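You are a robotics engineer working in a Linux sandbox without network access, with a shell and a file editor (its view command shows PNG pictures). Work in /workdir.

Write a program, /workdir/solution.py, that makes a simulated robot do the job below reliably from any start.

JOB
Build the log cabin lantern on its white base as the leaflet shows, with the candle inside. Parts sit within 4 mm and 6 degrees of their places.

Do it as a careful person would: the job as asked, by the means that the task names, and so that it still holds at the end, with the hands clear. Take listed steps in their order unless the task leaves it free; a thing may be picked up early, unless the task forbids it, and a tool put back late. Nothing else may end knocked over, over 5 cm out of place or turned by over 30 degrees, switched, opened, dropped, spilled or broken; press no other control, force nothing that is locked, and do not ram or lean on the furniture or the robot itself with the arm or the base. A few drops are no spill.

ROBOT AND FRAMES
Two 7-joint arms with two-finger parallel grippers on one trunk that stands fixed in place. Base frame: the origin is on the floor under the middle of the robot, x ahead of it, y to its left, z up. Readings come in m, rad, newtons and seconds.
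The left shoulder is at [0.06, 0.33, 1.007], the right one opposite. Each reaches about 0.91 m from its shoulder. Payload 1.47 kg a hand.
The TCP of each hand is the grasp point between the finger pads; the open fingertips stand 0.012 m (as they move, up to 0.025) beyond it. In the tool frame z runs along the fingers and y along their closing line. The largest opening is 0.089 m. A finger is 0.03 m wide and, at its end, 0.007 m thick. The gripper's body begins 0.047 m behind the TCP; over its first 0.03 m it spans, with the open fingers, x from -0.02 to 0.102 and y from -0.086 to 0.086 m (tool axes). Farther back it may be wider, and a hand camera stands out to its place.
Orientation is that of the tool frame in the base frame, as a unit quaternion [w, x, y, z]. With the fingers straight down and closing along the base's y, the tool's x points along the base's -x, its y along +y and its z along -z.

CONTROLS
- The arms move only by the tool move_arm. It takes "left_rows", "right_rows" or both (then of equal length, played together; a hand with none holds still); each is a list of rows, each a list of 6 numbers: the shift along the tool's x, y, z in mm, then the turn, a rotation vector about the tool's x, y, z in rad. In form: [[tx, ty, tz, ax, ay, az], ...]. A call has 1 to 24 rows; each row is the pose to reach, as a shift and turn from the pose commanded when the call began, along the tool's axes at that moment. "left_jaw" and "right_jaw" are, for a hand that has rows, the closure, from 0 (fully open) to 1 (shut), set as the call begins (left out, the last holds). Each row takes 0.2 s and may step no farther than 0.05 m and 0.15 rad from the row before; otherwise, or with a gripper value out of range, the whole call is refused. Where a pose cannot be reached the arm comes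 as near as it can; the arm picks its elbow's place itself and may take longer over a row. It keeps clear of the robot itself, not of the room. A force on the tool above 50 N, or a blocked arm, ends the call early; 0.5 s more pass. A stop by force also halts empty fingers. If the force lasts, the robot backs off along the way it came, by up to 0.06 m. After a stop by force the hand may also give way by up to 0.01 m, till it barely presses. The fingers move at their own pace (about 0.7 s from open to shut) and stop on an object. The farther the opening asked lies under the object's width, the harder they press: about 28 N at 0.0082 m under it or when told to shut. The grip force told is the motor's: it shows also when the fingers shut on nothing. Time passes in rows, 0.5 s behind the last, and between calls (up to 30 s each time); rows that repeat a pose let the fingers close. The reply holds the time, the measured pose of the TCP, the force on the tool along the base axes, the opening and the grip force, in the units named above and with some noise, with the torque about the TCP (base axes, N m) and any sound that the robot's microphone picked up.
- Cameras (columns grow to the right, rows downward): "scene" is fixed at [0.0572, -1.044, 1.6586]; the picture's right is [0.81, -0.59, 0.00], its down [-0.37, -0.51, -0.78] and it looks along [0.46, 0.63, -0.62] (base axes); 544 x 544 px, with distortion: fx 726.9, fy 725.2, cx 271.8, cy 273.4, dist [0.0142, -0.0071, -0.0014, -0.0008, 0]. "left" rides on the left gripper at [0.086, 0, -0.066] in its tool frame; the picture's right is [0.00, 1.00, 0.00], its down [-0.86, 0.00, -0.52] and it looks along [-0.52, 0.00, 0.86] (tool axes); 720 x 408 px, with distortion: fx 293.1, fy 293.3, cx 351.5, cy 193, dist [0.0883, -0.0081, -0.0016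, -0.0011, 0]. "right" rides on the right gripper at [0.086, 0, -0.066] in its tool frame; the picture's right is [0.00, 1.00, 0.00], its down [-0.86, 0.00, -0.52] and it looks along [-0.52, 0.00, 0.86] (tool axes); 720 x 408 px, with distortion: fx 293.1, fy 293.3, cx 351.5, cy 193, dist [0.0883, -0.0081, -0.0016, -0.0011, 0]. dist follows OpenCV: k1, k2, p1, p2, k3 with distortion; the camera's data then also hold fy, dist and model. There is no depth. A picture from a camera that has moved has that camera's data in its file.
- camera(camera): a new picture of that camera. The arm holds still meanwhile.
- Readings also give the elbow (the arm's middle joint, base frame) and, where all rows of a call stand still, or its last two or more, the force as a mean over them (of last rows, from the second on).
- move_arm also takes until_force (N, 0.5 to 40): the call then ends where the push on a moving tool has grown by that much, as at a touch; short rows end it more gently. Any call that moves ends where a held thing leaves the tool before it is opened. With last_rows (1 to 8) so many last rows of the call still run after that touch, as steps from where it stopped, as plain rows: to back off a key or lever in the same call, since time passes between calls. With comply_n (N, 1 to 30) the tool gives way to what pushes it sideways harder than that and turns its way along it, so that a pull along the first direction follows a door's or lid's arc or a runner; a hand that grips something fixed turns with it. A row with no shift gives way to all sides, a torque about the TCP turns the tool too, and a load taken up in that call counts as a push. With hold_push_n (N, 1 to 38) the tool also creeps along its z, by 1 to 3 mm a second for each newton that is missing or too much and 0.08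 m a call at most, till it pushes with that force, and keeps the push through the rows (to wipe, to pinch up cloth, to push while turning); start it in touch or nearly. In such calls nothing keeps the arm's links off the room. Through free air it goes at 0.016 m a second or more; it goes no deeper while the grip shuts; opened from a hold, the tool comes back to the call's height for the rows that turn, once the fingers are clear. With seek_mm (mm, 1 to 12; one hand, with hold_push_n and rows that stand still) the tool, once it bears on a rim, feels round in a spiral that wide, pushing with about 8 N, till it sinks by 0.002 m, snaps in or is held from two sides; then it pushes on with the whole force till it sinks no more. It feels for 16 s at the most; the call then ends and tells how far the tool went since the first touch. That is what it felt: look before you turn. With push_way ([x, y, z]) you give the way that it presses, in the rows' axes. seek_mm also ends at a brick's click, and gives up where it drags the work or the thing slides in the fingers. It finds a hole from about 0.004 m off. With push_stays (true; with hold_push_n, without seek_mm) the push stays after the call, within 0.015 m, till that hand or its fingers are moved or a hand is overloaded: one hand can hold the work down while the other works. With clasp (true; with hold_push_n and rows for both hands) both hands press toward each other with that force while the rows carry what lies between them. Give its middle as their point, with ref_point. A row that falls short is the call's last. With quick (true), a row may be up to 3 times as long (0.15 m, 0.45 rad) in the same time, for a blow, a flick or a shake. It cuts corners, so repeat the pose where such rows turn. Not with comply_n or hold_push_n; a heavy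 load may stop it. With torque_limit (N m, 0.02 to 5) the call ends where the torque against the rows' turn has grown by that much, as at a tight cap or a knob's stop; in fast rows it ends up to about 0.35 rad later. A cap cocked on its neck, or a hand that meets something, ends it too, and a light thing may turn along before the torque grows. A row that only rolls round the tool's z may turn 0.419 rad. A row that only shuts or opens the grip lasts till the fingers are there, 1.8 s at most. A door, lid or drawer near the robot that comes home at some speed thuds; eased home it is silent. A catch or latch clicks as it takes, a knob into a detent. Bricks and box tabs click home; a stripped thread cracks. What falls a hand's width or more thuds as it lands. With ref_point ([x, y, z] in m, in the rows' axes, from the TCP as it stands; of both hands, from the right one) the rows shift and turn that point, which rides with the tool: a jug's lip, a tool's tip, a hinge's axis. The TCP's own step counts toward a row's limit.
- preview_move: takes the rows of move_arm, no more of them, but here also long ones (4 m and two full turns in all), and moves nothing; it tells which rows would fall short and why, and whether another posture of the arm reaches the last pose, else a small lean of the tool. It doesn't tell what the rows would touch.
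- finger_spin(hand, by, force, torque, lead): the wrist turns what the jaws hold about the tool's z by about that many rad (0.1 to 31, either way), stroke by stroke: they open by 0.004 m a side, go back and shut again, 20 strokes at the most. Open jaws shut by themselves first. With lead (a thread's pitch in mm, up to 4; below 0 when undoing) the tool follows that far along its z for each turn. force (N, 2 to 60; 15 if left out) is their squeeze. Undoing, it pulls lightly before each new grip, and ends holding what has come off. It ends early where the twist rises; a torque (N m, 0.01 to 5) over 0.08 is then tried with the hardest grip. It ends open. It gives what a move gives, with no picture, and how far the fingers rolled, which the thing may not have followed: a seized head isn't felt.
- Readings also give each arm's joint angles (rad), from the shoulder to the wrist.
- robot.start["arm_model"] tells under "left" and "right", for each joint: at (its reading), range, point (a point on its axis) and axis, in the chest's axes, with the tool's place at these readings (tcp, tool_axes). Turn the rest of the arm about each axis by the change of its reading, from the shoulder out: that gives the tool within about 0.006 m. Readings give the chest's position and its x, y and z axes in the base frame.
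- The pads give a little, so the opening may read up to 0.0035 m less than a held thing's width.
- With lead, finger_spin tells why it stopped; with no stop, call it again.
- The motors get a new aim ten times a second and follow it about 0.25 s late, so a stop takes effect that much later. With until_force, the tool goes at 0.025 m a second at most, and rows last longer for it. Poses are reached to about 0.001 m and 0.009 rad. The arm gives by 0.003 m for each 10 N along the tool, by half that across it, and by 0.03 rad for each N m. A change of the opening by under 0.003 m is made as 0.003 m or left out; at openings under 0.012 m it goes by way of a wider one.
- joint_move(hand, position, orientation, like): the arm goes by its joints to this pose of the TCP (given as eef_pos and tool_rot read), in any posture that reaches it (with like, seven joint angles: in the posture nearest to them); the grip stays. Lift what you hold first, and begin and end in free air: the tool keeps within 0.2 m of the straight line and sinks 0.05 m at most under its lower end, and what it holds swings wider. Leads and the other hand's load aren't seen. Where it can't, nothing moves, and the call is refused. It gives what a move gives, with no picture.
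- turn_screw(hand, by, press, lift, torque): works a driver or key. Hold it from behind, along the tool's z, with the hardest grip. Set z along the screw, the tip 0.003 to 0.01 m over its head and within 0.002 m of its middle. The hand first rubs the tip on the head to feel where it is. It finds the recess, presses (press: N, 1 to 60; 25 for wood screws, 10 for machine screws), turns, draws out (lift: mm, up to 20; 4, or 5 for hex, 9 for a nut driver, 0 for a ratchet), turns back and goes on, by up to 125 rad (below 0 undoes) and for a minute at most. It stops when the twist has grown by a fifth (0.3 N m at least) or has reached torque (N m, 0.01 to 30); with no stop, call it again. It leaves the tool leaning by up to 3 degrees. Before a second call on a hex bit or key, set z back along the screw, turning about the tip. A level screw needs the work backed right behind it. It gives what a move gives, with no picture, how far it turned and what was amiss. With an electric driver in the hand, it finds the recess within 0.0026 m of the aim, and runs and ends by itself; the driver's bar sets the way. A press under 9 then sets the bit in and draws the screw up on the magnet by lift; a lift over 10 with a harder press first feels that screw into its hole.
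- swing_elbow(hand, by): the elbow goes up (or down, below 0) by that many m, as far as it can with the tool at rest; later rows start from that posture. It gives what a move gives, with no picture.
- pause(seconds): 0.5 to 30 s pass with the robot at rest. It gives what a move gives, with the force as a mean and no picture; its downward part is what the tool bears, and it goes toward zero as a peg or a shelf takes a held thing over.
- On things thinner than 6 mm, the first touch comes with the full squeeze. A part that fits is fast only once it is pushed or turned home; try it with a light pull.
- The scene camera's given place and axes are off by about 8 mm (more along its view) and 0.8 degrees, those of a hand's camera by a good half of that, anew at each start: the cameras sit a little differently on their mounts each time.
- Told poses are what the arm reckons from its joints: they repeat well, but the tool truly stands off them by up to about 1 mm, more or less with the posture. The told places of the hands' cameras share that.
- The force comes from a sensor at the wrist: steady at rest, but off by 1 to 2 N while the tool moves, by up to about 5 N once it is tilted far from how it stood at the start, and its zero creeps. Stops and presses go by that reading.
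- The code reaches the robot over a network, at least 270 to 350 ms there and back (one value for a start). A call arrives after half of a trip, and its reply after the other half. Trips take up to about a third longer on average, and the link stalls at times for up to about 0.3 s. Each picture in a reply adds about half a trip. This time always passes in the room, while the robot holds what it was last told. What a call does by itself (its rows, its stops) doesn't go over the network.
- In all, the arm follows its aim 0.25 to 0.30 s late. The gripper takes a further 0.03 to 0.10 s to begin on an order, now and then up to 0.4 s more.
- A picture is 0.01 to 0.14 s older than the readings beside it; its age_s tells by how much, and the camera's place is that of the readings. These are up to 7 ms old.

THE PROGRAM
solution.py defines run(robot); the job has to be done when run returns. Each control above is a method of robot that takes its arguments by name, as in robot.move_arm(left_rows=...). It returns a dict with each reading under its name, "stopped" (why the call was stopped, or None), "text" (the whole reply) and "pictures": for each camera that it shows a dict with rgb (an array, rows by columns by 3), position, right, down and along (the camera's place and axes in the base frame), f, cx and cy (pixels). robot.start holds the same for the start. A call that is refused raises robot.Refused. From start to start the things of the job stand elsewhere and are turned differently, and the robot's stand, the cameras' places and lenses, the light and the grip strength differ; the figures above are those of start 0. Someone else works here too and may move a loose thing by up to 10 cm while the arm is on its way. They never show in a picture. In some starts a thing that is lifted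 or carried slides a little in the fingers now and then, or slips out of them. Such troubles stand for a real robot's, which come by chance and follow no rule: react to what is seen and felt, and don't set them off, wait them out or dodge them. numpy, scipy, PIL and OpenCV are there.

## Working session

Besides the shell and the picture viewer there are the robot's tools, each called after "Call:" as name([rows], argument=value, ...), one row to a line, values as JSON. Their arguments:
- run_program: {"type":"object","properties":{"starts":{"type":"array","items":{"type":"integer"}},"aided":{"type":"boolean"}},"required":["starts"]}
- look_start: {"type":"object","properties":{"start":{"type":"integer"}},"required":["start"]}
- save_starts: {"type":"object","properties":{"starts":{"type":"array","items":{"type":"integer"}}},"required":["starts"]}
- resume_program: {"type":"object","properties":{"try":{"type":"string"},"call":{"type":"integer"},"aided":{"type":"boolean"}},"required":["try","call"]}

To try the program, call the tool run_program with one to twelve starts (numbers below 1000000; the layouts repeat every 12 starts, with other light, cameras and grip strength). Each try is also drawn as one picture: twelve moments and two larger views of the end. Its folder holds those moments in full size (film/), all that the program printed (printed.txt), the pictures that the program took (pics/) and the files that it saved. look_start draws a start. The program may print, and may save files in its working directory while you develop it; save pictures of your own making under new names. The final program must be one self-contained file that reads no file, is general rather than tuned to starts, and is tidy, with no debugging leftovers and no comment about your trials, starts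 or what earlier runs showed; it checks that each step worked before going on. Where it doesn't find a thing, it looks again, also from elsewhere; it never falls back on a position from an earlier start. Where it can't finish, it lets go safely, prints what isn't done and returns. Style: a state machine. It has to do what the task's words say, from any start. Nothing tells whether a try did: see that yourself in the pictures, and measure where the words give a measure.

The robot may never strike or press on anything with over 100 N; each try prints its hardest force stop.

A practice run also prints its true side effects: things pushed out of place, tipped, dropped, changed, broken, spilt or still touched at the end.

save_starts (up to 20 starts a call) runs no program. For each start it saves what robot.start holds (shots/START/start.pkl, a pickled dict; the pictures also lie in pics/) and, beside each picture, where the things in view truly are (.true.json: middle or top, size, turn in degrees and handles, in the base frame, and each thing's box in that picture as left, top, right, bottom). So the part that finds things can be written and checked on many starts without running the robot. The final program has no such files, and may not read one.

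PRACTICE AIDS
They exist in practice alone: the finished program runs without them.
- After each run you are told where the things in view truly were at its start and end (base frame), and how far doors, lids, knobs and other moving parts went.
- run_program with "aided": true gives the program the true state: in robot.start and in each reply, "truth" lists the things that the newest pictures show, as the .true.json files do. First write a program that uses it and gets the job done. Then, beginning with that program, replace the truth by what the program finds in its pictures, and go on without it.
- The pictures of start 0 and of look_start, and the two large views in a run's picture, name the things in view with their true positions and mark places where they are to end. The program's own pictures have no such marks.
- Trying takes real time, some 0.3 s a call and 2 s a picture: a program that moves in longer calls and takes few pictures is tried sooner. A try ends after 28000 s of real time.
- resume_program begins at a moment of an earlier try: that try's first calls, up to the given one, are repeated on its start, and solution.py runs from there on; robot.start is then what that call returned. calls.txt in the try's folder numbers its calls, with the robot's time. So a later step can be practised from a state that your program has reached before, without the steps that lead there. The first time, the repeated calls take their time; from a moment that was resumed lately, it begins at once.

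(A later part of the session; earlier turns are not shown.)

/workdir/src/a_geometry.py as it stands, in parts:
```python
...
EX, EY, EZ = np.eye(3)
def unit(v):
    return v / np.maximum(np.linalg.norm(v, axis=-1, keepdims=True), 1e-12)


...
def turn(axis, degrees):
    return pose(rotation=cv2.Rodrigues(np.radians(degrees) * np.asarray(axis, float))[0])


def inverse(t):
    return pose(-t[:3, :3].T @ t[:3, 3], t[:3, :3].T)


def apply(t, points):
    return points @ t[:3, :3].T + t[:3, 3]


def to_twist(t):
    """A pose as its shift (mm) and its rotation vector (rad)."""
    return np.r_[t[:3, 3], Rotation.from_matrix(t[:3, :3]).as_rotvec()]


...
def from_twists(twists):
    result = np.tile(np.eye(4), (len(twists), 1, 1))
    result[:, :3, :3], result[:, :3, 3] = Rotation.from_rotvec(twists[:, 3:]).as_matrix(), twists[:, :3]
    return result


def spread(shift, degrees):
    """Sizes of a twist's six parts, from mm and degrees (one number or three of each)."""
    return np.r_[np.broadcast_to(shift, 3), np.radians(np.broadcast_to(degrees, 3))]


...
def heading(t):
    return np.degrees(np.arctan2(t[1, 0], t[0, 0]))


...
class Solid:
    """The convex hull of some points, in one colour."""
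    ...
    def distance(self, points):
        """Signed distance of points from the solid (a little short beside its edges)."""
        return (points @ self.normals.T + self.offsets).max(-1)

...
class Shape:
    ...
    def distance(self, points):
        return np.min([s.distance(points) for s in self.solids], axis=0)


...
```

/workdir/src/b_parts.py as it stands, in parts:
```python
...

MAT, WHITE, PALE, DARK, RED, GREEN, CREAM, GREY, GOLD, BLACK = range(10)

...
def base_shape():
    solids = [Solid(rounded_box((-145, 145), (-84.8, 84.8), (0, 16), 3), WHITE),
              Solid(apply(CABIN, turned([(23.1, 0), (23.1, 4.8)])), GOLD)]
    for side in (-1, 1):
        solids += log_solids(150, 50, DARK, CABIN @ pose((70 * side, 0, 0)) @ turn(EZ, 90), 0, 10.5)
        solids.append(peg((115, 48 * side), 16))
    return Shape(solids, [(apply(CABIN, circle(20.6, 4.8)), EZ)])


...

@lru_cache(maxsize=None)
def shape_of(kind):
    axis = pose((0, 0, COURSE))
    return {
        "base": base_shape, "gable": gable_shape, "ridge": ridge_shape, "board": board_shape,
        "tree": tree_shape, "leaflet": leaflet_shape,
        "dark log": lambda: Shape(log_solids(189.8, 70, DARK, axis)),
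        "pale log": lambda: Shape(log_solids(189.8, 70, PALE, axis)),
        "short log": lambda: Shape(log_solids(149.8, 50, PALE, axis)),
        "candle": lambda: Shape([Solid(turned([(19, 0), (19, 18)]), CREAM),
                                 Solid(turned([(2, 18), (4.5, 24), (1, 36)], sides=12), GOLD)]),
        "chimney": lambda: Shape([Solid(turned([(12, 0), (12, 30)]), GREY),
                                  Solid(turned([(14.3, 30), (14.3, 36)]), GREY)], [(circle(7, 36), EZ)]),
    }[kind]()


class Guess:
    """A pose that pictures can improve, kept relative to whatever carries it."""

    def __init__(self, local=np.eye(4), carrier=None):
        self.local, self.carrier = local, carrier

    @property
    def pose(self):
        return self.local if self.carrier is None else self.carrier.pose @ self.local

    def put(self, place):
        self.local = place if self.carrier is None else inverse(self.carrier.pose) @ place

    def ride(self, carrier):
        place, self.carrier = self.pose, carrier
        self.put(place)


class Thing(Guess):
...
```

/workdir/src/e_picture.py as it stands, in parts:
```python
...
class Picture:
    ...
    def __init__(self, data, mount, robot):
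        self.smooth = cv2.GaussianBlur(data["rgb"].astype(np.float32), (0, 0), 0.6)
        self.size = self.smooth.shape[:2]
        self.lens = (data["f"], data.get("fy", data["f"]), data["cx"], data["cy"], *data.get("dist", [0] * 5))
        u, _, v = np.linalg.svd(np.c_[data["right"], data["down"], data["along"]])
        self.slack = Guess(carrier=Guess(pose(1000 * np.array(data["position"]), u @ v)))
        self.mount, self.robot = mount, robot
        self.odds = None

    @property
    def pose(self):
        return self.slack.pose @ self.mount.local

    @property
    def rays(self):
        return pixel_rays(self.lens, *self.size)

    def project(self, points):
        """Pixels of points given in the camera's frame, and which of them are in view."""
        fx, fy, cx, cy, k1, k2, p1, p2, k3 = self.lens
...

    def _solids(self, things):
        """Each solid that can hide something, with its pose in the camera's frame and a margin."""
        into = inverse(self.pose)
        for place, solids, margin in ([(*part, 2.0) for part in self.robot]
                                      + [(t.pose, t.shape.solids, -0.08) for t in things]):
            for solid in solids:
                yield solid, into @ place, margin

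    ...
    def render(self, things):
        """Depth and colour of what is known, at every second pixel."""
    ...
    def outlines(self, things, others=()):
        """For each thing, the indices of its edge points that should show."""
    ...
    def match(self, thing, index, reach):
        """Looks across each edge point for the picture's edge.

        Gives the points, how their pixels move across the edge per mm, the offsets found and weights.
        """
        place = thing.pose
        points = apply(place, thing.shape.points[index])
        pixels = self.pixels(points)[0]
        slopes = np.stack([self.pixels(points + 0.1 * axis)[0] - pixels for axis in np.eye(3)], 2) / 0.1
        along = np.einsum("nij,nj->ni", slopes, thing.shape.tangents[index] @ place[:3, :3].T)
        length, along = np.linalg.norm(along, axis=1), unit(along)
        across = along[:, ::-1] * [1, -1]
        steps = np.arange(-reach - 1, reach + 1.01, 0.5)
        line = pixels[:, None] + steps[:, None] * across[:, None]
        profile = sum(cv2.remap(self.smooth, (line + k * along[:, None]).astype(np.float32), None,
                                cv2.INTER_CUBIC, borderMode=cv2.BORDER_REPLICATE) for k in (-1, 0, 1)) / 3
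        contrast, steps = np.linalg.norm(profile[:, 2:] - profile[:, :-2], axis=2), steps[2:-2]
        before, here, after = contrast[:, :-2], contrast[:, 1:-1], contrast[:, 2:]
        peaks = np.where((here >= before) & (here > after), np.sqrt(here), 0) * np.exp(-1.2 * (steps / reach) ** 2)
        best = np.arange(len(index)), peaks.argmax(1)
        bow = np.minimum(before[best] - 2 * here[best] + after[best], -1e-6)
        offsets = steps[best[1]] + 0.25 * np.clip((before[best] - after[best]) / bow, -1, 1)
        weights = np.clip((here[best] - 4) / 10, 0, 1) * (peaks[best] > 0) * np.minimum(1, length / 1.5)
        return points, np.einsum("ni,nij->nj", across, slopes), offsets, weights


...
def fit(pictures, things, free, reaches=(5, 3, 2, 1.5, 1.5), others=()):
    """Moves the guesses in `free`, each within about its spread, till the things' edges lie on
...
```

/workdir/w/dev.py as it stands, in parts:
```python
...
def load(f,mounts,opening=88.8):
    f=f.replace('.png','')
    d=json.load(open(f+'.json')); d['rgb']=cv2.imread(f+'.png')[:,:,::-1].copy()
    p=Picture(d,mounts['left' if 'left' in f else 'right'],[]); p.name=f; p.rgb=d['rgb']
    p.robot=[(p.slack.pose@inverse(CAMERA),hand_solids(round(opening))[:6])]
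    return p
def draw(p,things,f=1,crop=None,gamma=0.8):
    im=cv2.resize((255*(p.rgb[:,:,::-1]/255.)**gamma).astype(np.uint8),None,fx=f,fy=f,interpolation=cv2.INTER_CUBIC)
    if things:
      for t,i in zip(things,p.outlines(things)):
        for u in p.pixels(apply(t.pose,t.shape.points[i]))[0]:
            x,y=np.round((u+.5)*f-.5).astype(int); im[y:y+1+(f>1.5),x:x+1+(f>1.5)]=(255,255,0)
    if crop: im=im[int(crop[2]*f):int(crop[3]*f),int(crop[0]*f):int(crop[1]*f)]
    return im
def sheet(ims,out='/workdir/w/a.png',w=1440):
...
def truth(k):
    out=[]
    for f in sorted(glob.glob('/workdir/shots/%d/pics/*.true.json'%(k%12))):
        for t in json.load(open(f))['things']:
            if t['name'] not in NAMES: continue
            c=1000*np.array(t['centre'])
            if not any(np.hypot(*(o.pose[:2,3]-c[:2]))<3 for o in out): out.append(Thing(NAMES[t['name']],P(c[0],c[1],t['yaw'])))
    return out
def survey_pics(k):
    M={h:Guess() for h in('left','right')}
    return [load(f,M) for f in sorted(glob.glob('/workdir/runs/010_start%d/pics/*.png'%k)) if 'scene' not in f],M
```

View /workdir/w/a.png

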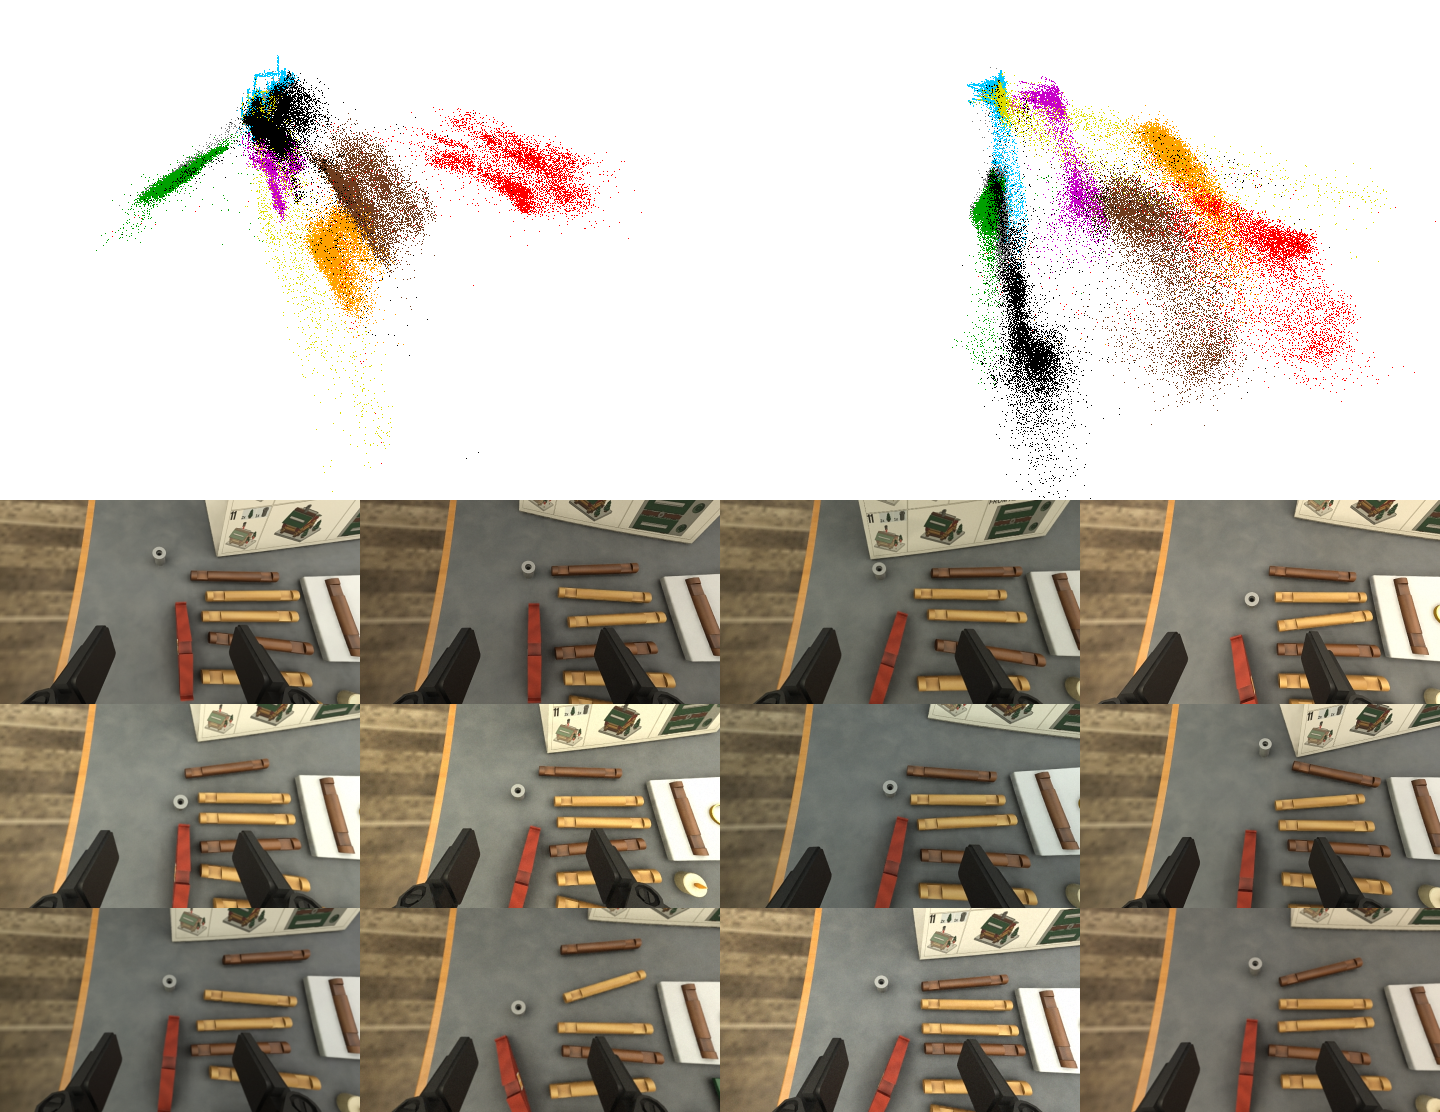

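```bash
cd /workdir; python3 - <<'E'
s=open('src/b_parts.py').read()
s=s.replace("MAT, WHITE, PALE, DARK, RED, GREEN, CREAM, GREY, GOLD, BLACK = range(10)","MAT, WHITE, PALE, DARK, RED, GREEN, CREAM, GREY, BLACK = range(9)")
s=s.replace("(23.1, 4.8)])), GOLD)","(23.1, 4.8)])), WHITE)").replace("sides=12), GOLD)","sides=12), PALE)")
s=s.replace('''class Guess:''','''@lru_cache(maxsize=None)
def rests_of(kind):
    """The ways in which a part can lie on a level top, as poses over that top."""
    shape = shape_of(kind)
    hull, centre = Solid(shape.corners, MAT), shape.skin.mean(0)
    heights = -(hull.normals @ centre + hull.offsets)
    steady = hull.distance(centre + heights[:, None] * hull.normals) < 0.05
    return np.array([pose(height * EZ, Rotation.align_vectors([-EZ], [normal])[0].as_matrix()) @ pose(-centre)
                     for normal, height in zip(hull.normals[steady], heights[steady])])


class Guess:''')
open('src/b_parts.py','w').write(s)
s=open('src/e_picture.py').read()
s=s.replace('''        self.odds = None

''','''        self.odds = None

    @cached_property
    def grain(self):
        """Edge directions as double angles, near full length where the edge is clear."""
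        across, down = (cv2.Sobel(self.smooth, -1, *order, scale=1 / 8) for order in ((1, 0), (0, 1)))
        tensor = cv2.GaussianBlur(np.dstack([(across * across).sum(2), (down * down).sum(2),
                                             (across * down).sum(2)]), (0, 0), 0.9)
        xx, yy, xy = tensor.transpose(2, 0, 1)
        return np.dstack([xx - yy, 2 * xy]) / (xx + yy + 60)[..., None]

''')
s=s.replace('''    def _solids(self, things):''','''    def ground(self, height):
        """Where the rays of every second pixel meet the level plane at this height."""
        rays = self.rays @ self.pose[:3, :3].T
        return self.pose[:3, 3] + rays * (height - self.pose[2, 3]) / np.minimum(rays[..., 2:], -0.01)

    def read_colours(self, things, table):
        """Sets the odds (-1 to 1) of each colour at every second pixel, judged against the grey mat."""
        logs = np.log(cv2.GaussianBlur(self.smooth, (0, 0), 0.8)[::2, ::2] + 4)
        bare = (self.render(things)[1] == MAT) & (np.ptp(logs, axis=2) < 0.3) & (logs[..., 1] > 3.8)
        near = bare & within(self.ground(table), WORK_AREA)
        logs -= np.median(logs[near if near.sum() > 300 else bare | (bare.sum() < 300)], axis=0)
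        red, blue, light = logs[..., 0] - logs[..., 1], logs[..., 2] - logs[..., 1], logs.mean(2)
        grey = np.minimum(0.11 - np.abs(red), 0.12 - np.abs(blue))
        mat = (bare & (grey > 0) & (np.abs(light) < 0.35)).astype(np.float32)
        lighter = light - cv2.GaussianBlur(light * mat, (0, 0), 14) / (cv2.GaussianBlur(mat, (0, 0), 14) + 0.01)
        brown = red + blue - 0.12 * light
        margins = {MAT: [grey, (0.25 - np.abs(lighter)) / 2],
                   WHITE: [0.15 - np.abs(red), blue + 0.1, (light - 0.3) / 3],
                   PALE: [red - 0.16, -brown, 0.55 - red],
                   DARK: [red - 0.18, brown, 0.62 - red],
                   RED: [red - 0.55, brown],
                   GREEN: [-0.09 - red],
                   CREAM: [red + 0.06, 0.2 - red, -0.06 - blue, (light + 0.35) / 3],
                   GREY: [grey, np.maximum(lighter - 0.1, -0.03) / 3, (0.65 - light) / 3],
                   BLACK: [0 * red]}
        self.odds = np.array([np.clip(np.min(margins[colour], axis=0) / 0.05, -1, 1)
                              for colour in sorted(margins)], np.float32)

    def _solids(self, things):''')
s=s.replace('''@lru_cache(maxsize=None)
def pixel_rays''','''WORK_AREA = np.array([(500, -620), (1000, -620), (1000, 560), (500, 560)])


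def within(points, polygon, margin=0):
    """Which points lie, seen from above, that far inside an anticlockwise convex polygon."""
    outward = unit((np.roll(polygon, -1, 0) - polygon)[:, ::-1] * [1.0, -1.0])
    return np.all(points[..., :2] @ outward.T < np.sum(polygon * outward, 1) - margin, axis=-1)


@lru_cache(maxsize=None)
def pixel_rays''').replace("---\n\n\nWORK_AREA","---\n\nWORK_AREA")
open('src/e_picture.py','w').write(s)
E
cat > src/f_search.py <<'E'


# --------------------------------------------------------------------------------------
# Finding parts in pictures
# --------------------------------------------------------------------------------------


def find_mat(pictures, table):
    """The outline of the grey mat, as a convex polygon."""
    cell, corner = 4, np.array([200, -1100])
    cells = np.mgrid[0:300, 0:550].transpose(1, 2, 0) * cell + corner
    votes = np.zeros(cells.shape[:2])
    for picture in pictures:
        pixels, inside = picture.pixels(np.dstack([cells, np.full(votes.shape, table)]))
        u, v = (pixels[inside] / 2).astype(int).T
        votes[inside] += picture.odds[MAT, v, u] > 0.5
    labels, _ = ndimage.label(ndimage.binary_opening(votes > 0, iterations=3))
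    sizes = np.bincount(labels[within(cells, WORK_AREA) & (labels > 0)], minlength=1)
    points = cells[labels == sizes.argmax()]
    return points[ConvexHull(points).vertices]


class Search:
    """Judges poses of a part against pictures, given the other things that are known."""

    def __init__(self, pictures, known):
        self.pictures, self.known = pictures, list(known)
        self.drawn = [picture.render(known) for picture in pictures]
        self.chance = np.random.default_rng(len(known))

    def add(self, thing):
        self.known.append(thing)
        for picture, (depth, colour) in zip(self.pictures, self.drawn):
            new_depth, new_colour = picture.render([thing])
            colour[new_depth < depth] = new_colour[new_depth < depth]
            np.minimum(depth, new_depth, out=depth)

    def colour_score(self, shape, poses, count=160):
        """How well each pose's skin matches unexplained colour, and how many views' worth of it shows."""
        skin, facing, colours = shape.skin[:count], shape.facing[:count], shape.colours[:count]
        total, seen = np.zeros((2, len(poses)))
        for picture, (depth, colour) in zip(self.pictures, self.drawn):
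            into = (inverse(picture.pose) @ poses).astype(np.float32)
            middles = into[:, :3, :3] @ shape.middle + into[:, :3, 3]
            near = np.flatnonzero(np.all(np.abs(middles[:, :2]) < middles[:, 2:] * [1.2, 0.7] + shape.radius, 1))
            turns = into[near, :3, :3].transpose(0, 2, 1)
            points = skin.astype(np.float32) @ turns + into[near, None, :3, 3]
            area = np.maximum(-np.sum(facing.astype(np.float32) @ turns * unit(points), 2), 0)
            pixels, inside = picture.project(points)
            u, v = np.where(inside[..., None], pixels / 2 + 0.5, 0).astype(int).transpose(2, 0, 1)
            gap, odds = depth[v, u] - points[..., 2], picture.odds[colours, v, u]
            odds = np.where(colour[v, u] == colours, np.where(gap < 6, -0.5, np.minimum(odds, 0.4)), odds)
            share = area * inside * (gap > -4) / (area.sum(1, keepdims=True) + 1e-6)
            total[near] += np.sum(share * odds, 1)
            seen[near] += share.sum(1)
        return total / (seen + 0.15), seen

    def _scatter(self, kind, table, count, lying):
        """Random poses that put a point of the part on a pixel of its colour."""
        shape, chance, rays = shape_of(kind), self.chance, []
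        for picture, (depth, colour) in zip(self.pictures, self.drawn):
            spots = (picture.odds[shape.colour] > 0.6) & (colour != BLACK)
            spots &= (colour == MAT) | ((colour != shape.colour) & (lying == "piled"))
            ways = picture.rays[ndimage.binary_erosion(spots)] @ picture.pose[:3, :3].T
            rays.append(np.c_[np.tile(picture.pose[:3, 3], (len(ways), 1)), ways][ways[:, 2] < -0.2])
        rays = np.vstack(rays)
        if not len(rays):
            return np.zeros((0, 4, 4))
        eyes, ways = np.split(chance.choice(rays, count), 2, axis=1)
        poses = from_twists(chance.uniform(0, 2 * np.pi, (count, 1)) * np.r_[0, 0, 0, EZ])
        if lying == "piled":
            poses = poses @ from_twists(chance.normal(size=(count, 6)) * spread(0, (15, 15, 0)))
        if lying != "upright":
            poses = poses @ chance.choice(rests_of(kind), count)
        poses[:, 2, 3] += table + (lying == "piled") * 150 * chance.random(count) ** 2
        anchors = chance.choice(shape.skin[shape.colours == shape.colour], count)
        anchors = np.einsum("nij,nj->ni", poses[:, :3, :3], anchors) + poses[:, :3, 3]
        poses[:, :3, 3] += eyes + ways * (anchors[:, 2:] - eyes[:, 2:]) / ways[:, 2:] - anchors
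        return poses

    def propose(self, kind, table, allowed, lying, count=4):
        """The best few distinct poses by colour, among those whose middles `allowed` accepts."""
        shape = shape_of(kind)
        poses = self._scatter(kind, table, 20000, lying)
        poses = poses[allowed(poses[:, :3, :3] @ shape.middle + poses[:, :3, 3])]
        poses = poses[:{"upright": 700, "fallen": 1500, "piled": 6000}[lying]]
        if not len(poses):
            return []
        scores = self.colour_score(shape, poses, 80)[0]
        freedom = np.array([1, 1, 1, 2, 2, 1] if lying == "piled" else [1, 1, 0, 0, 0, 1])
        freedom = freedom / np.r_[1, 1, 1, [shape.radius] * 3] * np.sqrt(shape.radius / 80)
        for size, keep in ((14, 24), (10, 20), (7, 16), (5, 12), (3, 10), (2, 8), (1.2, 6)) + ((1, 6),):
            poses = self._distinct(shape, poses, scores, keep * (3 if lying == "piled" else 1))
            moves = from_twists((self.chance.normal(size=(len(poses), 16, 6)) * size * freedom
                                 * (np.arange(16) > 0)[:, None]).reshape(-1, 6))
            poses = np.repeat(poses, 16, axis=0)
            middles = poses[:, :3, :3] @ shape.middle + poses[:, :3, 3]
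            moves[:, :3, 3] += middles - np.einsum("nij,nj->ni", moves[:, :3, :3], middles)
            poses = moves @ poses
            scores = self.colour_score(shape, poses)[0] - ~allowed(middles)
        return list(self._distinct(shape, poses[scores > 0.05], scores[scores > 0.05], count))

    @staticmethod
    def _distinct(shape, poses, scores, count):
        poses = poses[np.argsort(-scores)]
        marks = np.c_[poses[:, :3, :3] @ shape.middle + poses[:, :3, 3], 25 * poses[:, 2, :3] * [1, 0, 1]]
        chosen, left = [], np.arange(len(poses))
        while len(left) and len(chosen) < count:
            chosen.append(left[0])
            left = left[np.linalg.norm(marks[left] - marks[left[0]], axis=1) > 6 + shape.radius / 10]
        return poses[chosen]

    def align(self, thing, sizes, pivot=None):
        """Moves a thing, by up to about twice these sizes of twist about a pivot, onto edges and colour."""
        shape, views = thing.shape, []
        pivot = pose(shape.middle) if pivot is None else pivot
        for picture in self.pictures:
            index = picture.outlines([thing], self.known)[0]
            lengthwise = np.abs(shape.tangents[index, 0]) > 0.999
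            index = np.r_[index[lengthwise][:50], index[~lengthwise][:70]]
            if len(index) > 10:
                ends = apply(thing.pose, shape.points[index] + 0.5 * np.array([[[0]], [[1]]]) * shape.tangents[index])
                x, y = unit(np.diff(picture.pixels(ends)[0], axis=0)[0]).T
                views.append((picture, shape.points[index], np.c_[y * y - x * x, -2 * x * y]))
        if not views:
            return
        twists = np.zeros((1, 6))
        for scale, children, keep in ((1, 500, 12), (0.4, 30, 8), (0.2, 30, 4), (0.1, 30, 2), (0.04, 40, 1)):
            steps = self.chance.normal(size=(len(twists), children, 6)) * (np.arange(children) > 0)[:, None]
            twists = (twists[:, None] + steps * scale * sizes).reshape(-1, 6)
            poses = thing.pose @ pivot @ from_twists(twists) @ inverse(pivot)
            edges = 0
            for picture, points, directions in views:
                into = inverse(picture.pose) @ poses
                pixels = picture.project(points @ into[:, :3, :3].transpose(0, 2, 1) + into[:, None, :3, 3])[0]
                edges += np.sum(cv2.remap(picture.grain, pixels.astype(np.float32), None, cv2.INTER_LINEAR)
                                * directions, axis=(1, 2))
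            scores = edges / sum(len(view[1]) for view in views) + 0.7 * self.colour_score(shape, poses)[0]
            scores -= 0.006 * np.sum((twists / np.maximum(sizes, 1e-6)) ** 2, 1)
            best = np.argsort(-scores)[:keep]
            twists = twists[best]
        thing.put(poses[best[0]])

    def support(self, thing):
        """The share of its edges that the pictures bear out, its colour score, and how much of it shows."""
        hits, counts = np.zeros(2), np.zeros(2)
        for picture in self.pictures:
            index = picture.outlines([thing], self.known)[0]
            if len(index) > 5:
                _, _, offsets, weights = picture.match(thing, index, 2)
                lengthwise = (np.abs(thing.shape.tangents[index, 0]) > 0.999).astype(int)
                hits += np.bincount(lengthwise, np.minimum(2 * weights, 1) * (np.abs(offsets) < 0.9), 2)
                counts += np.bincount(lengthwise, minlength=2)
        share = np.min((hits + 10 * hits.sum() / (counts.sum() + 10)) / (counts + 10))
        colour, seen = self.colour_score(thing.shape, thing.pose[None], 600)
        return Support(share, colour[0], seen[0])


@dataclass
class Support:
    edges: float
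    colour: float
    seen: float

    @property
    def worth(self):
        return self.edges + 0.5 * self.colour
E
cat > w/t10.py <<'E'
exec(open('/workdir/w/dev.py').read())
S=pickle.load(open('w/sur.pkl','rb')); ims=[]
for k in map(int,sys.argv[1:]):
    V,M=survey_pics(k); m,sl,bs=S[k]
    for h in M: M[h].local=m[h]
    for v,s in zip(V,sl): v.slack.local=s; v.read_colours([],740)
    mat=find_mat(V,740); print(k,mat.min(0),mat.max(0)); T=truth(k)
    se=Search(V,[])
    for kind in ['base','leaflet','board','board','gable','gable','ridge','dark log','dark log']+['pale log']*4+['short log']*4+['tree','tree','candle','chimney']:
        t0=time.process_time(); c=[]
        for p in se.propose(kind,740,lambda x:within(x,mat),'upright',3):
            t=Thing(kind,p); se.align(t,spread((2,2,0),(0,0,2))); fit(V,[t],{t:spread((2,2,.1),(.05,.05,2))},(3,2,1.5),se.known); c.append((se.support(t),t))
        c.sort(key=lambda a:-a[0].worth); t=c[0][1]; se.add(t)
        e=min([np.linalg.norm(o.pose[:3,3]-t.pose[:3,3]) for o in T if o.kind==kind]+[999])
        print('%-9s'%kind,t.pose[:2,3].round(),'%4.0f e%5.1f t%.1f'%(heading(t.pose),e,time.process_time()-t0),*['| %.2f %.2f %.1f'%(s.edges,s.colour,s.seen) for s,_ in c])
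    ims+=[draw(V[i],se.known) for i in(0,3,6,7)]
sheet(ims[:8])
E
python3 w/t10.py 13 14
```

```text
13 [ 492 -680] [1180  584]
base      [712. -46.]  -88 e  0.5 t1.9 | 0.70 0.76 5.3 | 0.53 0.44 5.4 | 0.10 0.60 5.3
leaflet   [1083.  174.]   47 e999.0 t0.8 | 0.15 0.33 0.7 | 0.09 0.34 1.0 | 0.10 0.19 0.7
board     [549. -77.]   87 e  1.0 t1.0 | 0.71 0.74 4.7 | 0.63 0.75 5.3 | 0.18 0.60 5.4
board     [ 753. -323.]  -93 e319.4 t0.9 | 0.63 0.75 5.3 | 0.11 0.62 5.4 | 0.08 0.65 5.2
gable     [642. 386.]    0 e  0.5 t0.7 | 0.81 0.81 2.7 | 0.56 0.76 2.7 | 0.30 0.74 2.6
gable     [ 803. -509.]  160 e  0.6 t0.7 | 0.57 0.76 2.7 | 0.33 0.63 2.6 | 0.29 0.57 2.7
ridge     [ 887. -344.] -106 e  0.9 t0.8 | 0.69 0.85 4.0 | 0.20 0.60 4.1 | 0.08 0.68 4.0
dark log  [637. 250.]  -86 e  0.7 t0.9 | 0.74 0.87 4.1 | 0.73 0.88 5.3 | 0.24 0.76 5.4
dark log  [811. 250.]   92 e  1.2 t0.9 | 0.73 0.88 5.3 | 0.24 0.76 5.4 | 0.25 0.72 5.2
pale log  [751. 237.]   86 e  1.0 t0.9 | 0.72 0.93 5.4 | 0.70 0.90 2.8 | 0.69 0.91 5.2
pale log  [697. 219.]   94 e  0.2 t0.9 | 0.69 0.90 5.0 | 0.42 0.76 3.5 | 0.28 0.74 5.1
pale log  [589. 235.]   90 e  0.4 t0.9 | 0.71 0.90 3.8 | 0.69 0.90 2.8 | 0.23 0.82 2.7
pale log  [539. 228.]  -97 e  0.2 t0.9 | 0.68 0.90 2.8 | 0.42 0.76 3.5 | 0.27 0.81 2.7
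short log [ 589. -354.]    1 e  0.4 t0.8 | 0.70 0.90 3.5 | 0.70 0.86 3.6 | 0.66 0.87 3.2
short log [ 595. -401.]   -4 e  0.1 t0.9 | 0.70 0.86 3.5 | 0.67 0.88 3.2 | 0.25 0.75 3.1
short log [ 592. -239.]  173 e  0.1 t0.9 | 0.71 0.82 4.5 | 0.67 0.87 3.2 | 0.24 0.75 3.1
short log [ 579. -298.] -175 e  0.9 t0.8 | 0.66 0.87 3.2 | 0.24 0.83 3.1 | 0.25 0.75 3.1
tree      [ 634. -521.]   63 e999.0 t0.6 | 0.66 0.80 2.6 | 0.65 0.68 1.0 | 0.67 0.65 1.0
tree      [ 520. -473.]  116 e999.0 t0.5 | 0.67 0.67 1.0 | 0.65 0.67 1.0 | 0.65 0.66 1.0
candle    [529.  75.]   10 e  0.7 t0.7 | 0.81 0.78 3.9 | 0.28 0.48 2.5 | 0.18 0.53 0.4
chimney   [1006.   -5.]   54 e999.0 t0.7 | 0.14 0.70 2.2 | 0.13 0.68 2.0 | 0.07 0.70 2.1
14 [ 492 -680] [1180  580]
base      [725. -55.]  -89 e  0.9 t1.7 | 0.72 0.76 5.1 | 0.10 0.50 5.1 | 0.08 0.51 4.9
leaflet   [940. 481.]   37 e999.0 t0.8 | 0.17 0.30 0.5 | 0.07 0.31 0.6 | 0.12 0.17 0.5
board     [ 738. -340.]  -93 e313.9 t1.0 | 0.69 0.75 5.3 | 0.66 0.74 4.7 | 0.09 0.62 5.2
board     [552. -86.]  -90 e  0.7 t1.1 | 0.65 0.74 4.7 | 0.12 0.64 4.6 | 0.10 0.58 4.7
gable     [629. 396.]  163 e  0.5 t0.7 | 0.87 0.79 2.6 | 0.82 0.81 1.7 | 0.53 0.71 1.7
gable     [ 745. -499.]   -1 e  0.9 t0.7 | 0.82 0.81 1.7 | 0.41 0.64 1.7 | 0.24 0.55 1.8
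ridge     [ 845. -361.]   68 e  0.2 t0.9 | 0.67 0.86 5.2 | 0.23 0.67 4.6 | 0.11 0.70 4.9
dark log  [639. 210.]   84 e  0.5 t1.0 | 0.77 0.88 4.4 | 0.72 0.90 5.7 | 0.27 0.71 5.5
dark log  [807. 208.]   91 e  0.5 t0.9 | 0.72 0.90 5.7 | 0.27 0.64 5.4 | 0.18 0.77 5.6
pale log  [521. 244.]  -83 e  0.8 t0.9 | 0.72 0.90 2.4 | 0.71 0.91 3.1 | 0.70 0.93 5.7
pale log  [755. 249.]   90 e  0.2 t1.0 | 0.70 0.92 5.6 | 0.71 0.90 3.2 | 0.26 0.81 5.7
pale log  [708. 222.]  -91 e  0.8 t1.0 | 0.69 0.94 5.5 | 0.53 0.83 4.2 | 0.30 0.84 5.4
pale log  [ 573. -420.]    1 e656.6 t0.8 | 0.53 0.72 2.3 | 0.49 0.75 2.9 | 0.41 0.78 2.8
short log [ 600. -351.]  180 e  0.9 t0.9 | 0.71 0.91 3.1 | 0.55 0.91 3.4 | 0.40 0.91 2.8
short log [587. 228.]   92 e464.3 t0.9 | 0.55 0.91 3.4 | 0.43 0.91 2.9 | 0.23 0.92 2.9
short log [ 579. -309.]   -1 e  0.5 t0.9 | 0.74 0.90 2.9 | 0.73 0.89 4.4 | 0.27 0.83 3.6
short log [ 582. -237.]    4 e  0.6 t0.9 | 0.72 0.90 4.3 | 0.32 0.82 4.1 | 0.26 0.82 3.6
tree      [ 606. -505.]  142 e999.0 t0.6 | 0.70 0.80 2.6 | 0.68 0.81 2.6 | 0.69 0.63 1.2
tree      [ 542. -485.] -158 e999.0 t0.6 | 0.69 0.63 1.1 | 0.68 0.63 1.1 | 0.69 0.58 1.1
candle    [583.  59.]  118 e  0.5 t0.8 | 0.79 0.75 5.3 | 0.44 0.52 2.5 | 0.32 0.51 2.7
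chimney   [1115.  131.]   64 e999.0 t0.5 | 0.23 0.63 0.9 | 0.16 0.67 1.0 | 0.15 0.69 1.0
```

View /workdir/w/a.png

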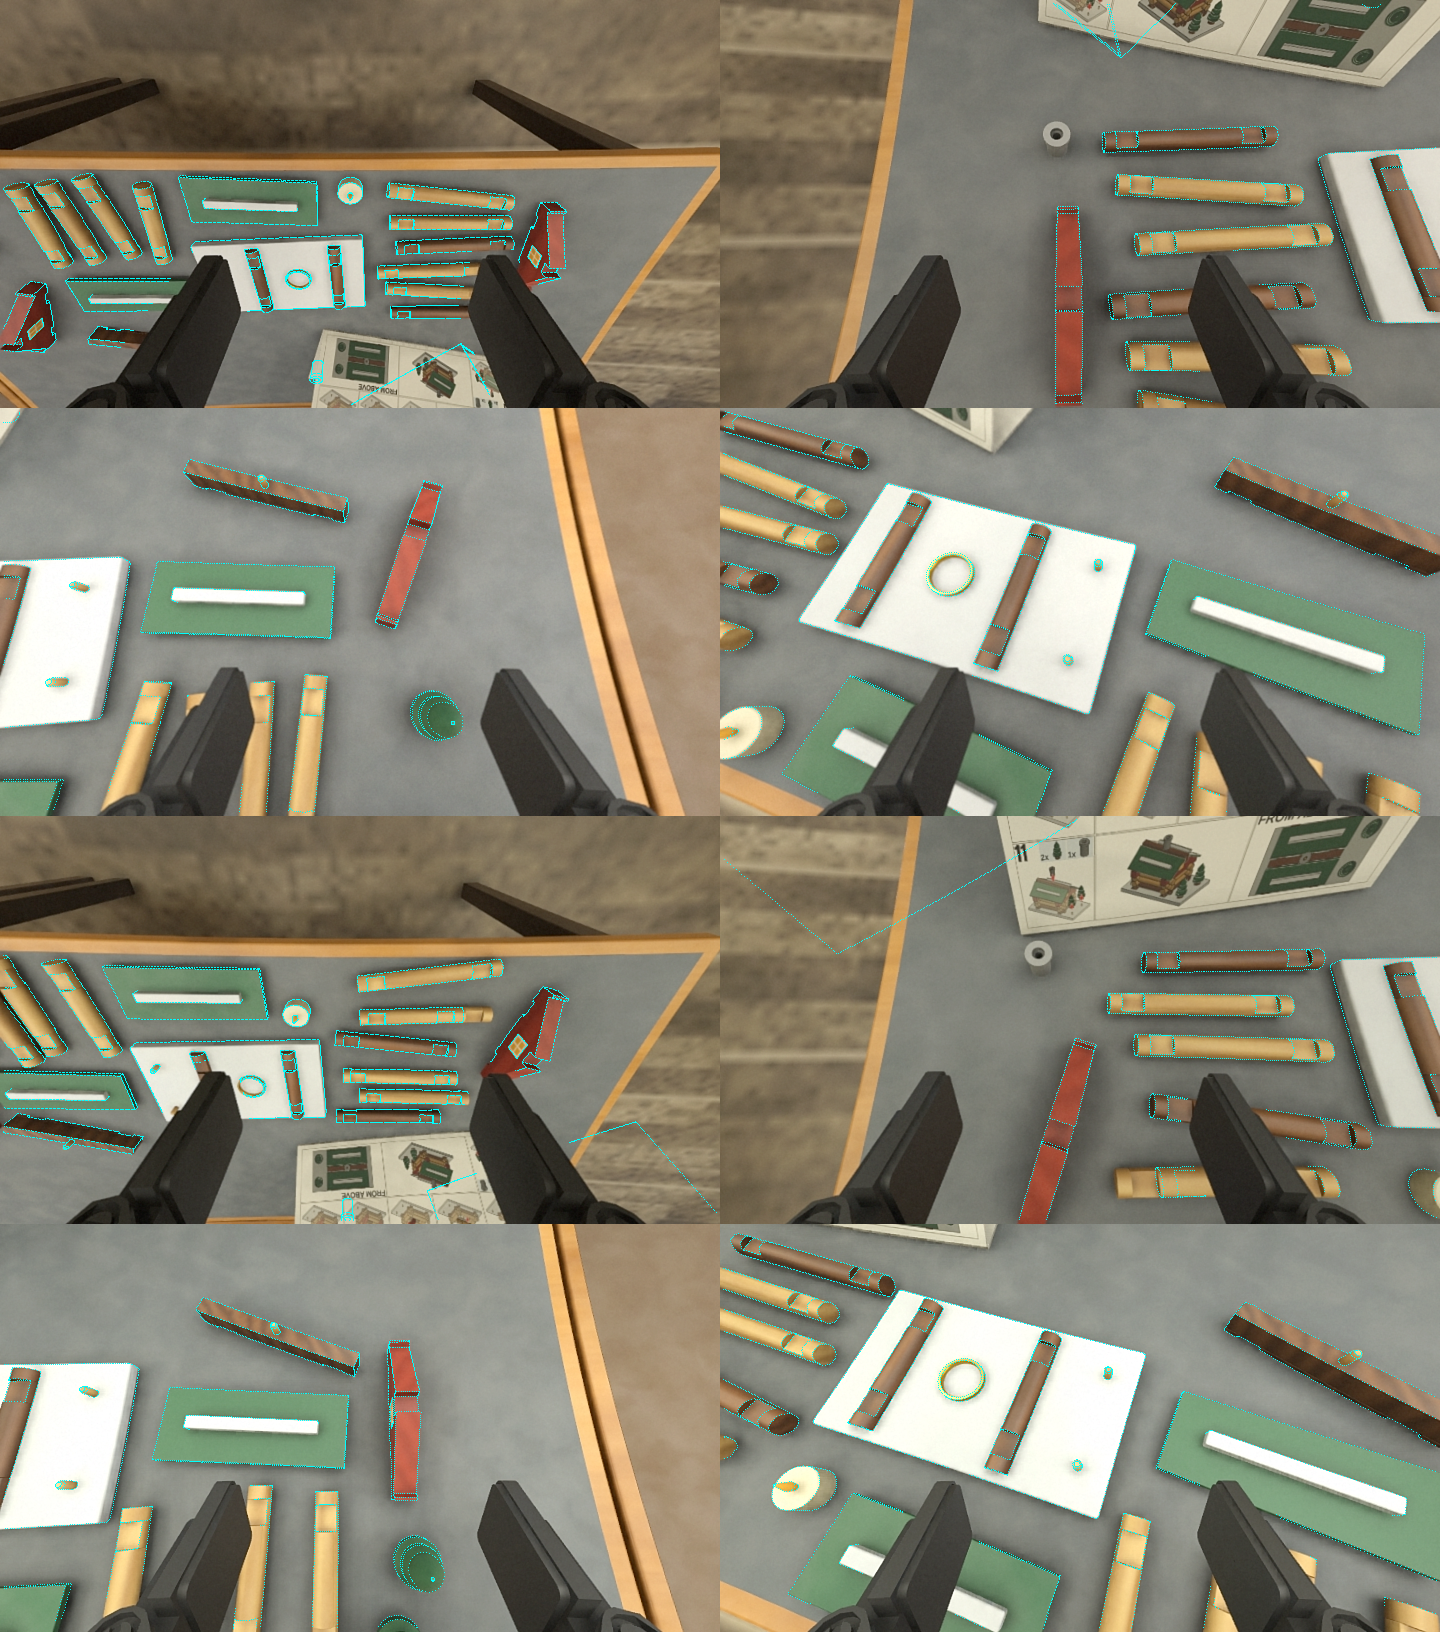

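```bash
cd /workdir; python3 - <<'E'
s=open('src/f_search.py').read()
i=s.index("def find_mat"); j=s.index("class Search")
s=s[:i]+'''def ground_votes(pictures, table, colour):
    """A grid over the table, and in how many pictures each cell has this colour."""
    cells = np.mgrid[200:1400:4, -1100:1100:4].transpose(1, 2, 0)
    votes = np.zeros(cells.shape[:2], int)
    for picture in pictures:
        pixels, inside = picture.pixels(np.dstack([cells, np.full(votes.shape, table)]))
        u, v = (pixels[inside] / 2).astype(int).T
        votes[inside] += picture.odds[colour, v, u] > 0.5
    return cells, votes


def largest_patch(cells, chosen, counted):
    """The convex outline of the connected patch of chosen cells that has most counted ones."""
    labels, _ = ndimage.label(ndimage.binary_opening(chosen, iterations=2))
    sizes = np.bincount(labels[counted & (labels > 0)], minlength=1)
    if sizes.max() < 300:
        return None
    points = cells[labels == sizes.argmax()]
    return points[ConvexHull(points).vertices]


def find_mat(pictures, table):
    cells, votes = ground_votes(pictures, table, MAT)
    return largest_patch(cells, votes > 0, within(cells, WORK_AREA))


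def find_leaflet(pictures, table, mat):
    """The leaflet, from the foot of the cream patch that hides the mat in every picture."""
    cells, cream = ground_votes(pictures, table, CREAM)
    hidden = (ground_votes(pictures, table, MAT)[1] < cream / 2) & within(cells, mat)
    outline = largest_patch(cells, ndimage.binary_closing(hidden, iterations=3), cream > 1)
    if outline is None:
        return None
    outline = cv2.approxPolyDP(outline[:, None].astype(np.int32), 10, True)[:, 0]
    sides = np.roll(outline, -1, 0) - outline
    foot = sides[:, 1].argmin()
    slant = np.degrees(np.arctan2(sides[foot, 0], -sides[foot, 1]))
    return Thing("leaflet", pose((*(outline[foot] + sides[foot] / 2), table)) @ turn(EZ, slant))


'''+s[j:]
s=s.replace('''        for size, keep in ((14, 24), (10, 20), (7, 16), (5, 12), (3, 10), (2, 8), (1.2, 6)) + ((1, 6),):
            poses = self._distinct(shape, poses, scores, keep * (3 if lying == "piled" else 1))
''','''        for size, keep in ((14, 24), (10, 18), (7, 12), (5, 8), (3, 5), (2, 3), (1.2, 2)):
            keep = (keep + count) * (3 if lying == "piled" else 1)
            poses = self._distinct(shape, poses, scores, keep)
''').replace("> 6 + shape.radius / 10]","> 6 + shape.radius / 4]")
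s=s.replace('''    def support(self, thing):''','''    def settle(self, thing, lying):
        """Sharpens a rough pose and gives its support."""
        if lying == "piled":
            self.align(thing, spread(3, (10, 3, 3)))
        elif lying == "upright":
            self.align(thing, spread((4, 2, 0), (0, 0, 2)))
        else:
            self.align(thing, spread(1.5, (6, 1.5, 1.5)))
        sizes = spread((2, 2, 0.2), (0.1, 0.1, 2)) if lying == "upright" else spread(1.5, (8, 2, 2))
        fit(self.pictures, [thing], {thing: sizes}, (3, 2, 1.5), self.known)
        return self.support(thing)

    def collect(self, kinds, table, allowed, lying, bar):
        """Finds as many as it can of the listed kinds, best supported first, and adds them to the known."""
        pool = [Thing(kind, place) for kind in dict.fromkeys(kinds)
                for place in self.propose(kind, table, allowed, lying, kinds.count(kind) + 2)]
        supports = {thing: self.settle(thing, lying) for thing in pool}
        wanted, found = list(kinds), []
        for thing in sorted(pool, key=lambda t: -supports[t].worth):
            if thing.kind in wanted and supports[thing].clears(bar) and self.support(thing).clears(bar):
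                wanted.remove(thing.kind)
                found.append(thing)
                self.add(thing)
        return found

    def support(self, thing):''')
s=s.replace('''        return self.edges + 0.5 * self.colour
''','''        return self.edges + 0.5 * self.colour

    def clears(self, bar):
        return self.edges >= bar and self.colour > 0.15 and self.seen > 0.3
''')
open('src/f_search.py','w').write(s)
E
cat > w/t10.py <<'E'
exec(open('/workdir/w/dev.py').read())
S=pickle.load(open('w/sur.pkl','rb')); ims=[]; out={}
for k in map(int,sys.argv[1:]):
    t0=time.process_time()
    V,M=survey_pics(k); m,sl,bs=S[k]
    for v in V: v.read_colours([],740)
    mat=find_mat(V,740); T=truth(k); ok=lambda x:within(x,mat)
    se=Search(V,[]); 
    c=[Thing('base',p) for p in se.propose('base',740,ok,'upright',2)]
    base=c[0]; s0=se.colour_score(base.shape,np.array([t.pose for t in c]))[0]
    free={m:spread(4,.5) for m in M.values()}; free[base]=spread((8,8,.3),(.05,.05,3))
    fit(V,[base],free,(16,14,12,10,8,6))
    free.update({v.slack:spread(.5,.06) for v in V}); fit(V,[base],free,(5,4,3,2,1.5))
    leaf=find_leaflet(V,740,mat); l0=leaf.pose
    fit(V,[leaf],{leaf:spread((10,20,.1),(.1,.1,3))},(16,12,8,5,4,3))
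    se=Search(V,[base,leaf])
    print(k,s0,'cal',*[np.abs(to_twist(inverse(m[h])@M[h].local)*[1,1,1,57,57,57]).max().round(1) for h in M],'leaf',l0[:2,3].round(),round(heading(l0)),leaf.pose[:2,3].round(),round(heading(leaf.pose)),'t%.1f'%(time.process_time()-t0),end=' ')
    kinds=['board','board','gable','gable','ridge','dark log','dark log']+['pale log']*4+['short log']*4+['tree','tree','candle','chimney']
    for bar in(.6,.55,.5,.45):
        for t in se.collect(kinds,740,ok,'upright',bar): kinds.remove(t.kind)
        print('left',len(kinds),end=' ')
        B=[t for t in se.known if t is not leaf]
        free.update({b:spread((2,2,.1),(.05,.05,2)) for b in B})
        if bar==.6 or not kinds: fit(V,B,free,(4,3,2,1.5))
        if not kinds: break
    e=[min([np.linalg.norm(o.pose[:3,3]-t.pose[:3,3]) for t in B if o.kind==t.kind]+[999]) for o in T]
    su=[Search(V,[o for o in se.known if o is not t]).support(t) for t in B if t.kind=='chimney']
    print(kinds,'maxerr %.1f t%.1f'%(max(e),time.process_time()-t0),*['%.2f %.2f %.1f'%(s.edges,s.colour,s.seen) for s in su])
    ims+=[draw(V[i],se.known)[:204] for i in(3,)]
    out[k]=({h:M[h].local for h in M},[v.slack.local for v in V],[(b.kind,b.pose) for b in se.known],mat)
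sheet(ims); pickle.dump(out,open('w/sur_%s.pkl'%sys.argv[1],'wb'))
E
export OMP_NUM_THREADS=1 OPENBLAS_NUM_THREADS=1; python3 w/t10.py 18 19 20 21 22 23 > w/o2.txt 2>&1 & python3 w/t10.py 12 13 14 15 16 17; wait; cat w/o2.txt
```

```text
12 [0.72 0.33] cal 3.7 3.0 leaf [884.  78.] 8 [878.  69.] 8 t1.8 left 18 left 7 left 2 left 1 ['chimney'] maxerr 2.5 t23.6
13 [0.69 0.36] cal 1.5 1.8 leaf [940. 246.] -15 [941. 248.] -15 t1.5 left 9 left 2 left 1 left 1 ['chimney'] maxerr 1.9 t17.0
14 [0.67 0.27] cal 1.8 2.0 leaf [868. 310.] 7 [867. 307.] 9 t1.3 left 5 left 1 left 1 left 1 ['chimney'] maxerr 2.0 t13.0
15 [0.62 0.37] cal 1.2 0.7 leaf [928.  72.] -13 [929.  65.] -14 t1.5 left 11 left 4 left 2 left 1 ['chimney'] maxerr 2.1 t18.3
16 [0.67 0.32] cal 1.8 1.8 leaf [930. 182.] 9 [927. 179.] 9 t1.3 left 13 left 4 left 1 left 1 ['chimney'] maxerr 2.8 t18.8
17 [0.71 0.32] cal 0.7 1.1 leaf [908.  98.] 9 [908.  98.] 8 t1.3 left 6 left 3 left 1 left 1 ['chimney'] maxerr 1.7 t14.9
18 [0.64 0.3 ] cal 5.3 2.9 leaf [924.  58.] -10 [926.  58.] -11 t1.8 left 19 left 18 left 15 left 10 ['gable', 'dark log', 'dark log', 'pale log', 'pale log', 'pale log', 'pale log', 'tree', 'candle', 'chimney'] maxerr 999.0 t29.4
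19 [0.69 0.32] cal 1.6 1.5 leaf [888. 212.] 20 [887. 217.] 16 t1.5 left 6 left 3 left 1 left 1 ['chimney'] maxerr 2.2 t14.8
20 [0.71 0.37] cal 2.4 2.2 leaf [930. 230.] 2 [928. 232.] 4 t1.3 left 18 left 10 left 4 left 1 ['chimney'] maxerr 2.2 t23.0
21 [0.71 0.37] cal 1.5 0.8 leaf [966.  24.] -5 [967.  28.] -6 t1.3 left 9 left 3 left 2 left 2 ['short log', 'chimney'] maxerr 67.4 t15.0
22 [0.63 0.3 ] cal 8.3 3.0 leaf [900. 124.] 5 [897. 119.] 5 t1.4 left 19 left 16 left 15 left 12 ['board', 'gable', 'dark log', 'dark log', 'pale log', 'pale log', 'pale log', 'short log', 'short log', 'tree', 'candle', 'chimney'] maxerr 999.0 t28.7
23 [0.69 0.34] cal 1.5 2.2 leaf [950.  22.] -2 [950.  22.] -4 t1.3 left 12 left 4 left 1 left 1 ['chimney'] maxerr 2.2 t17.7
```

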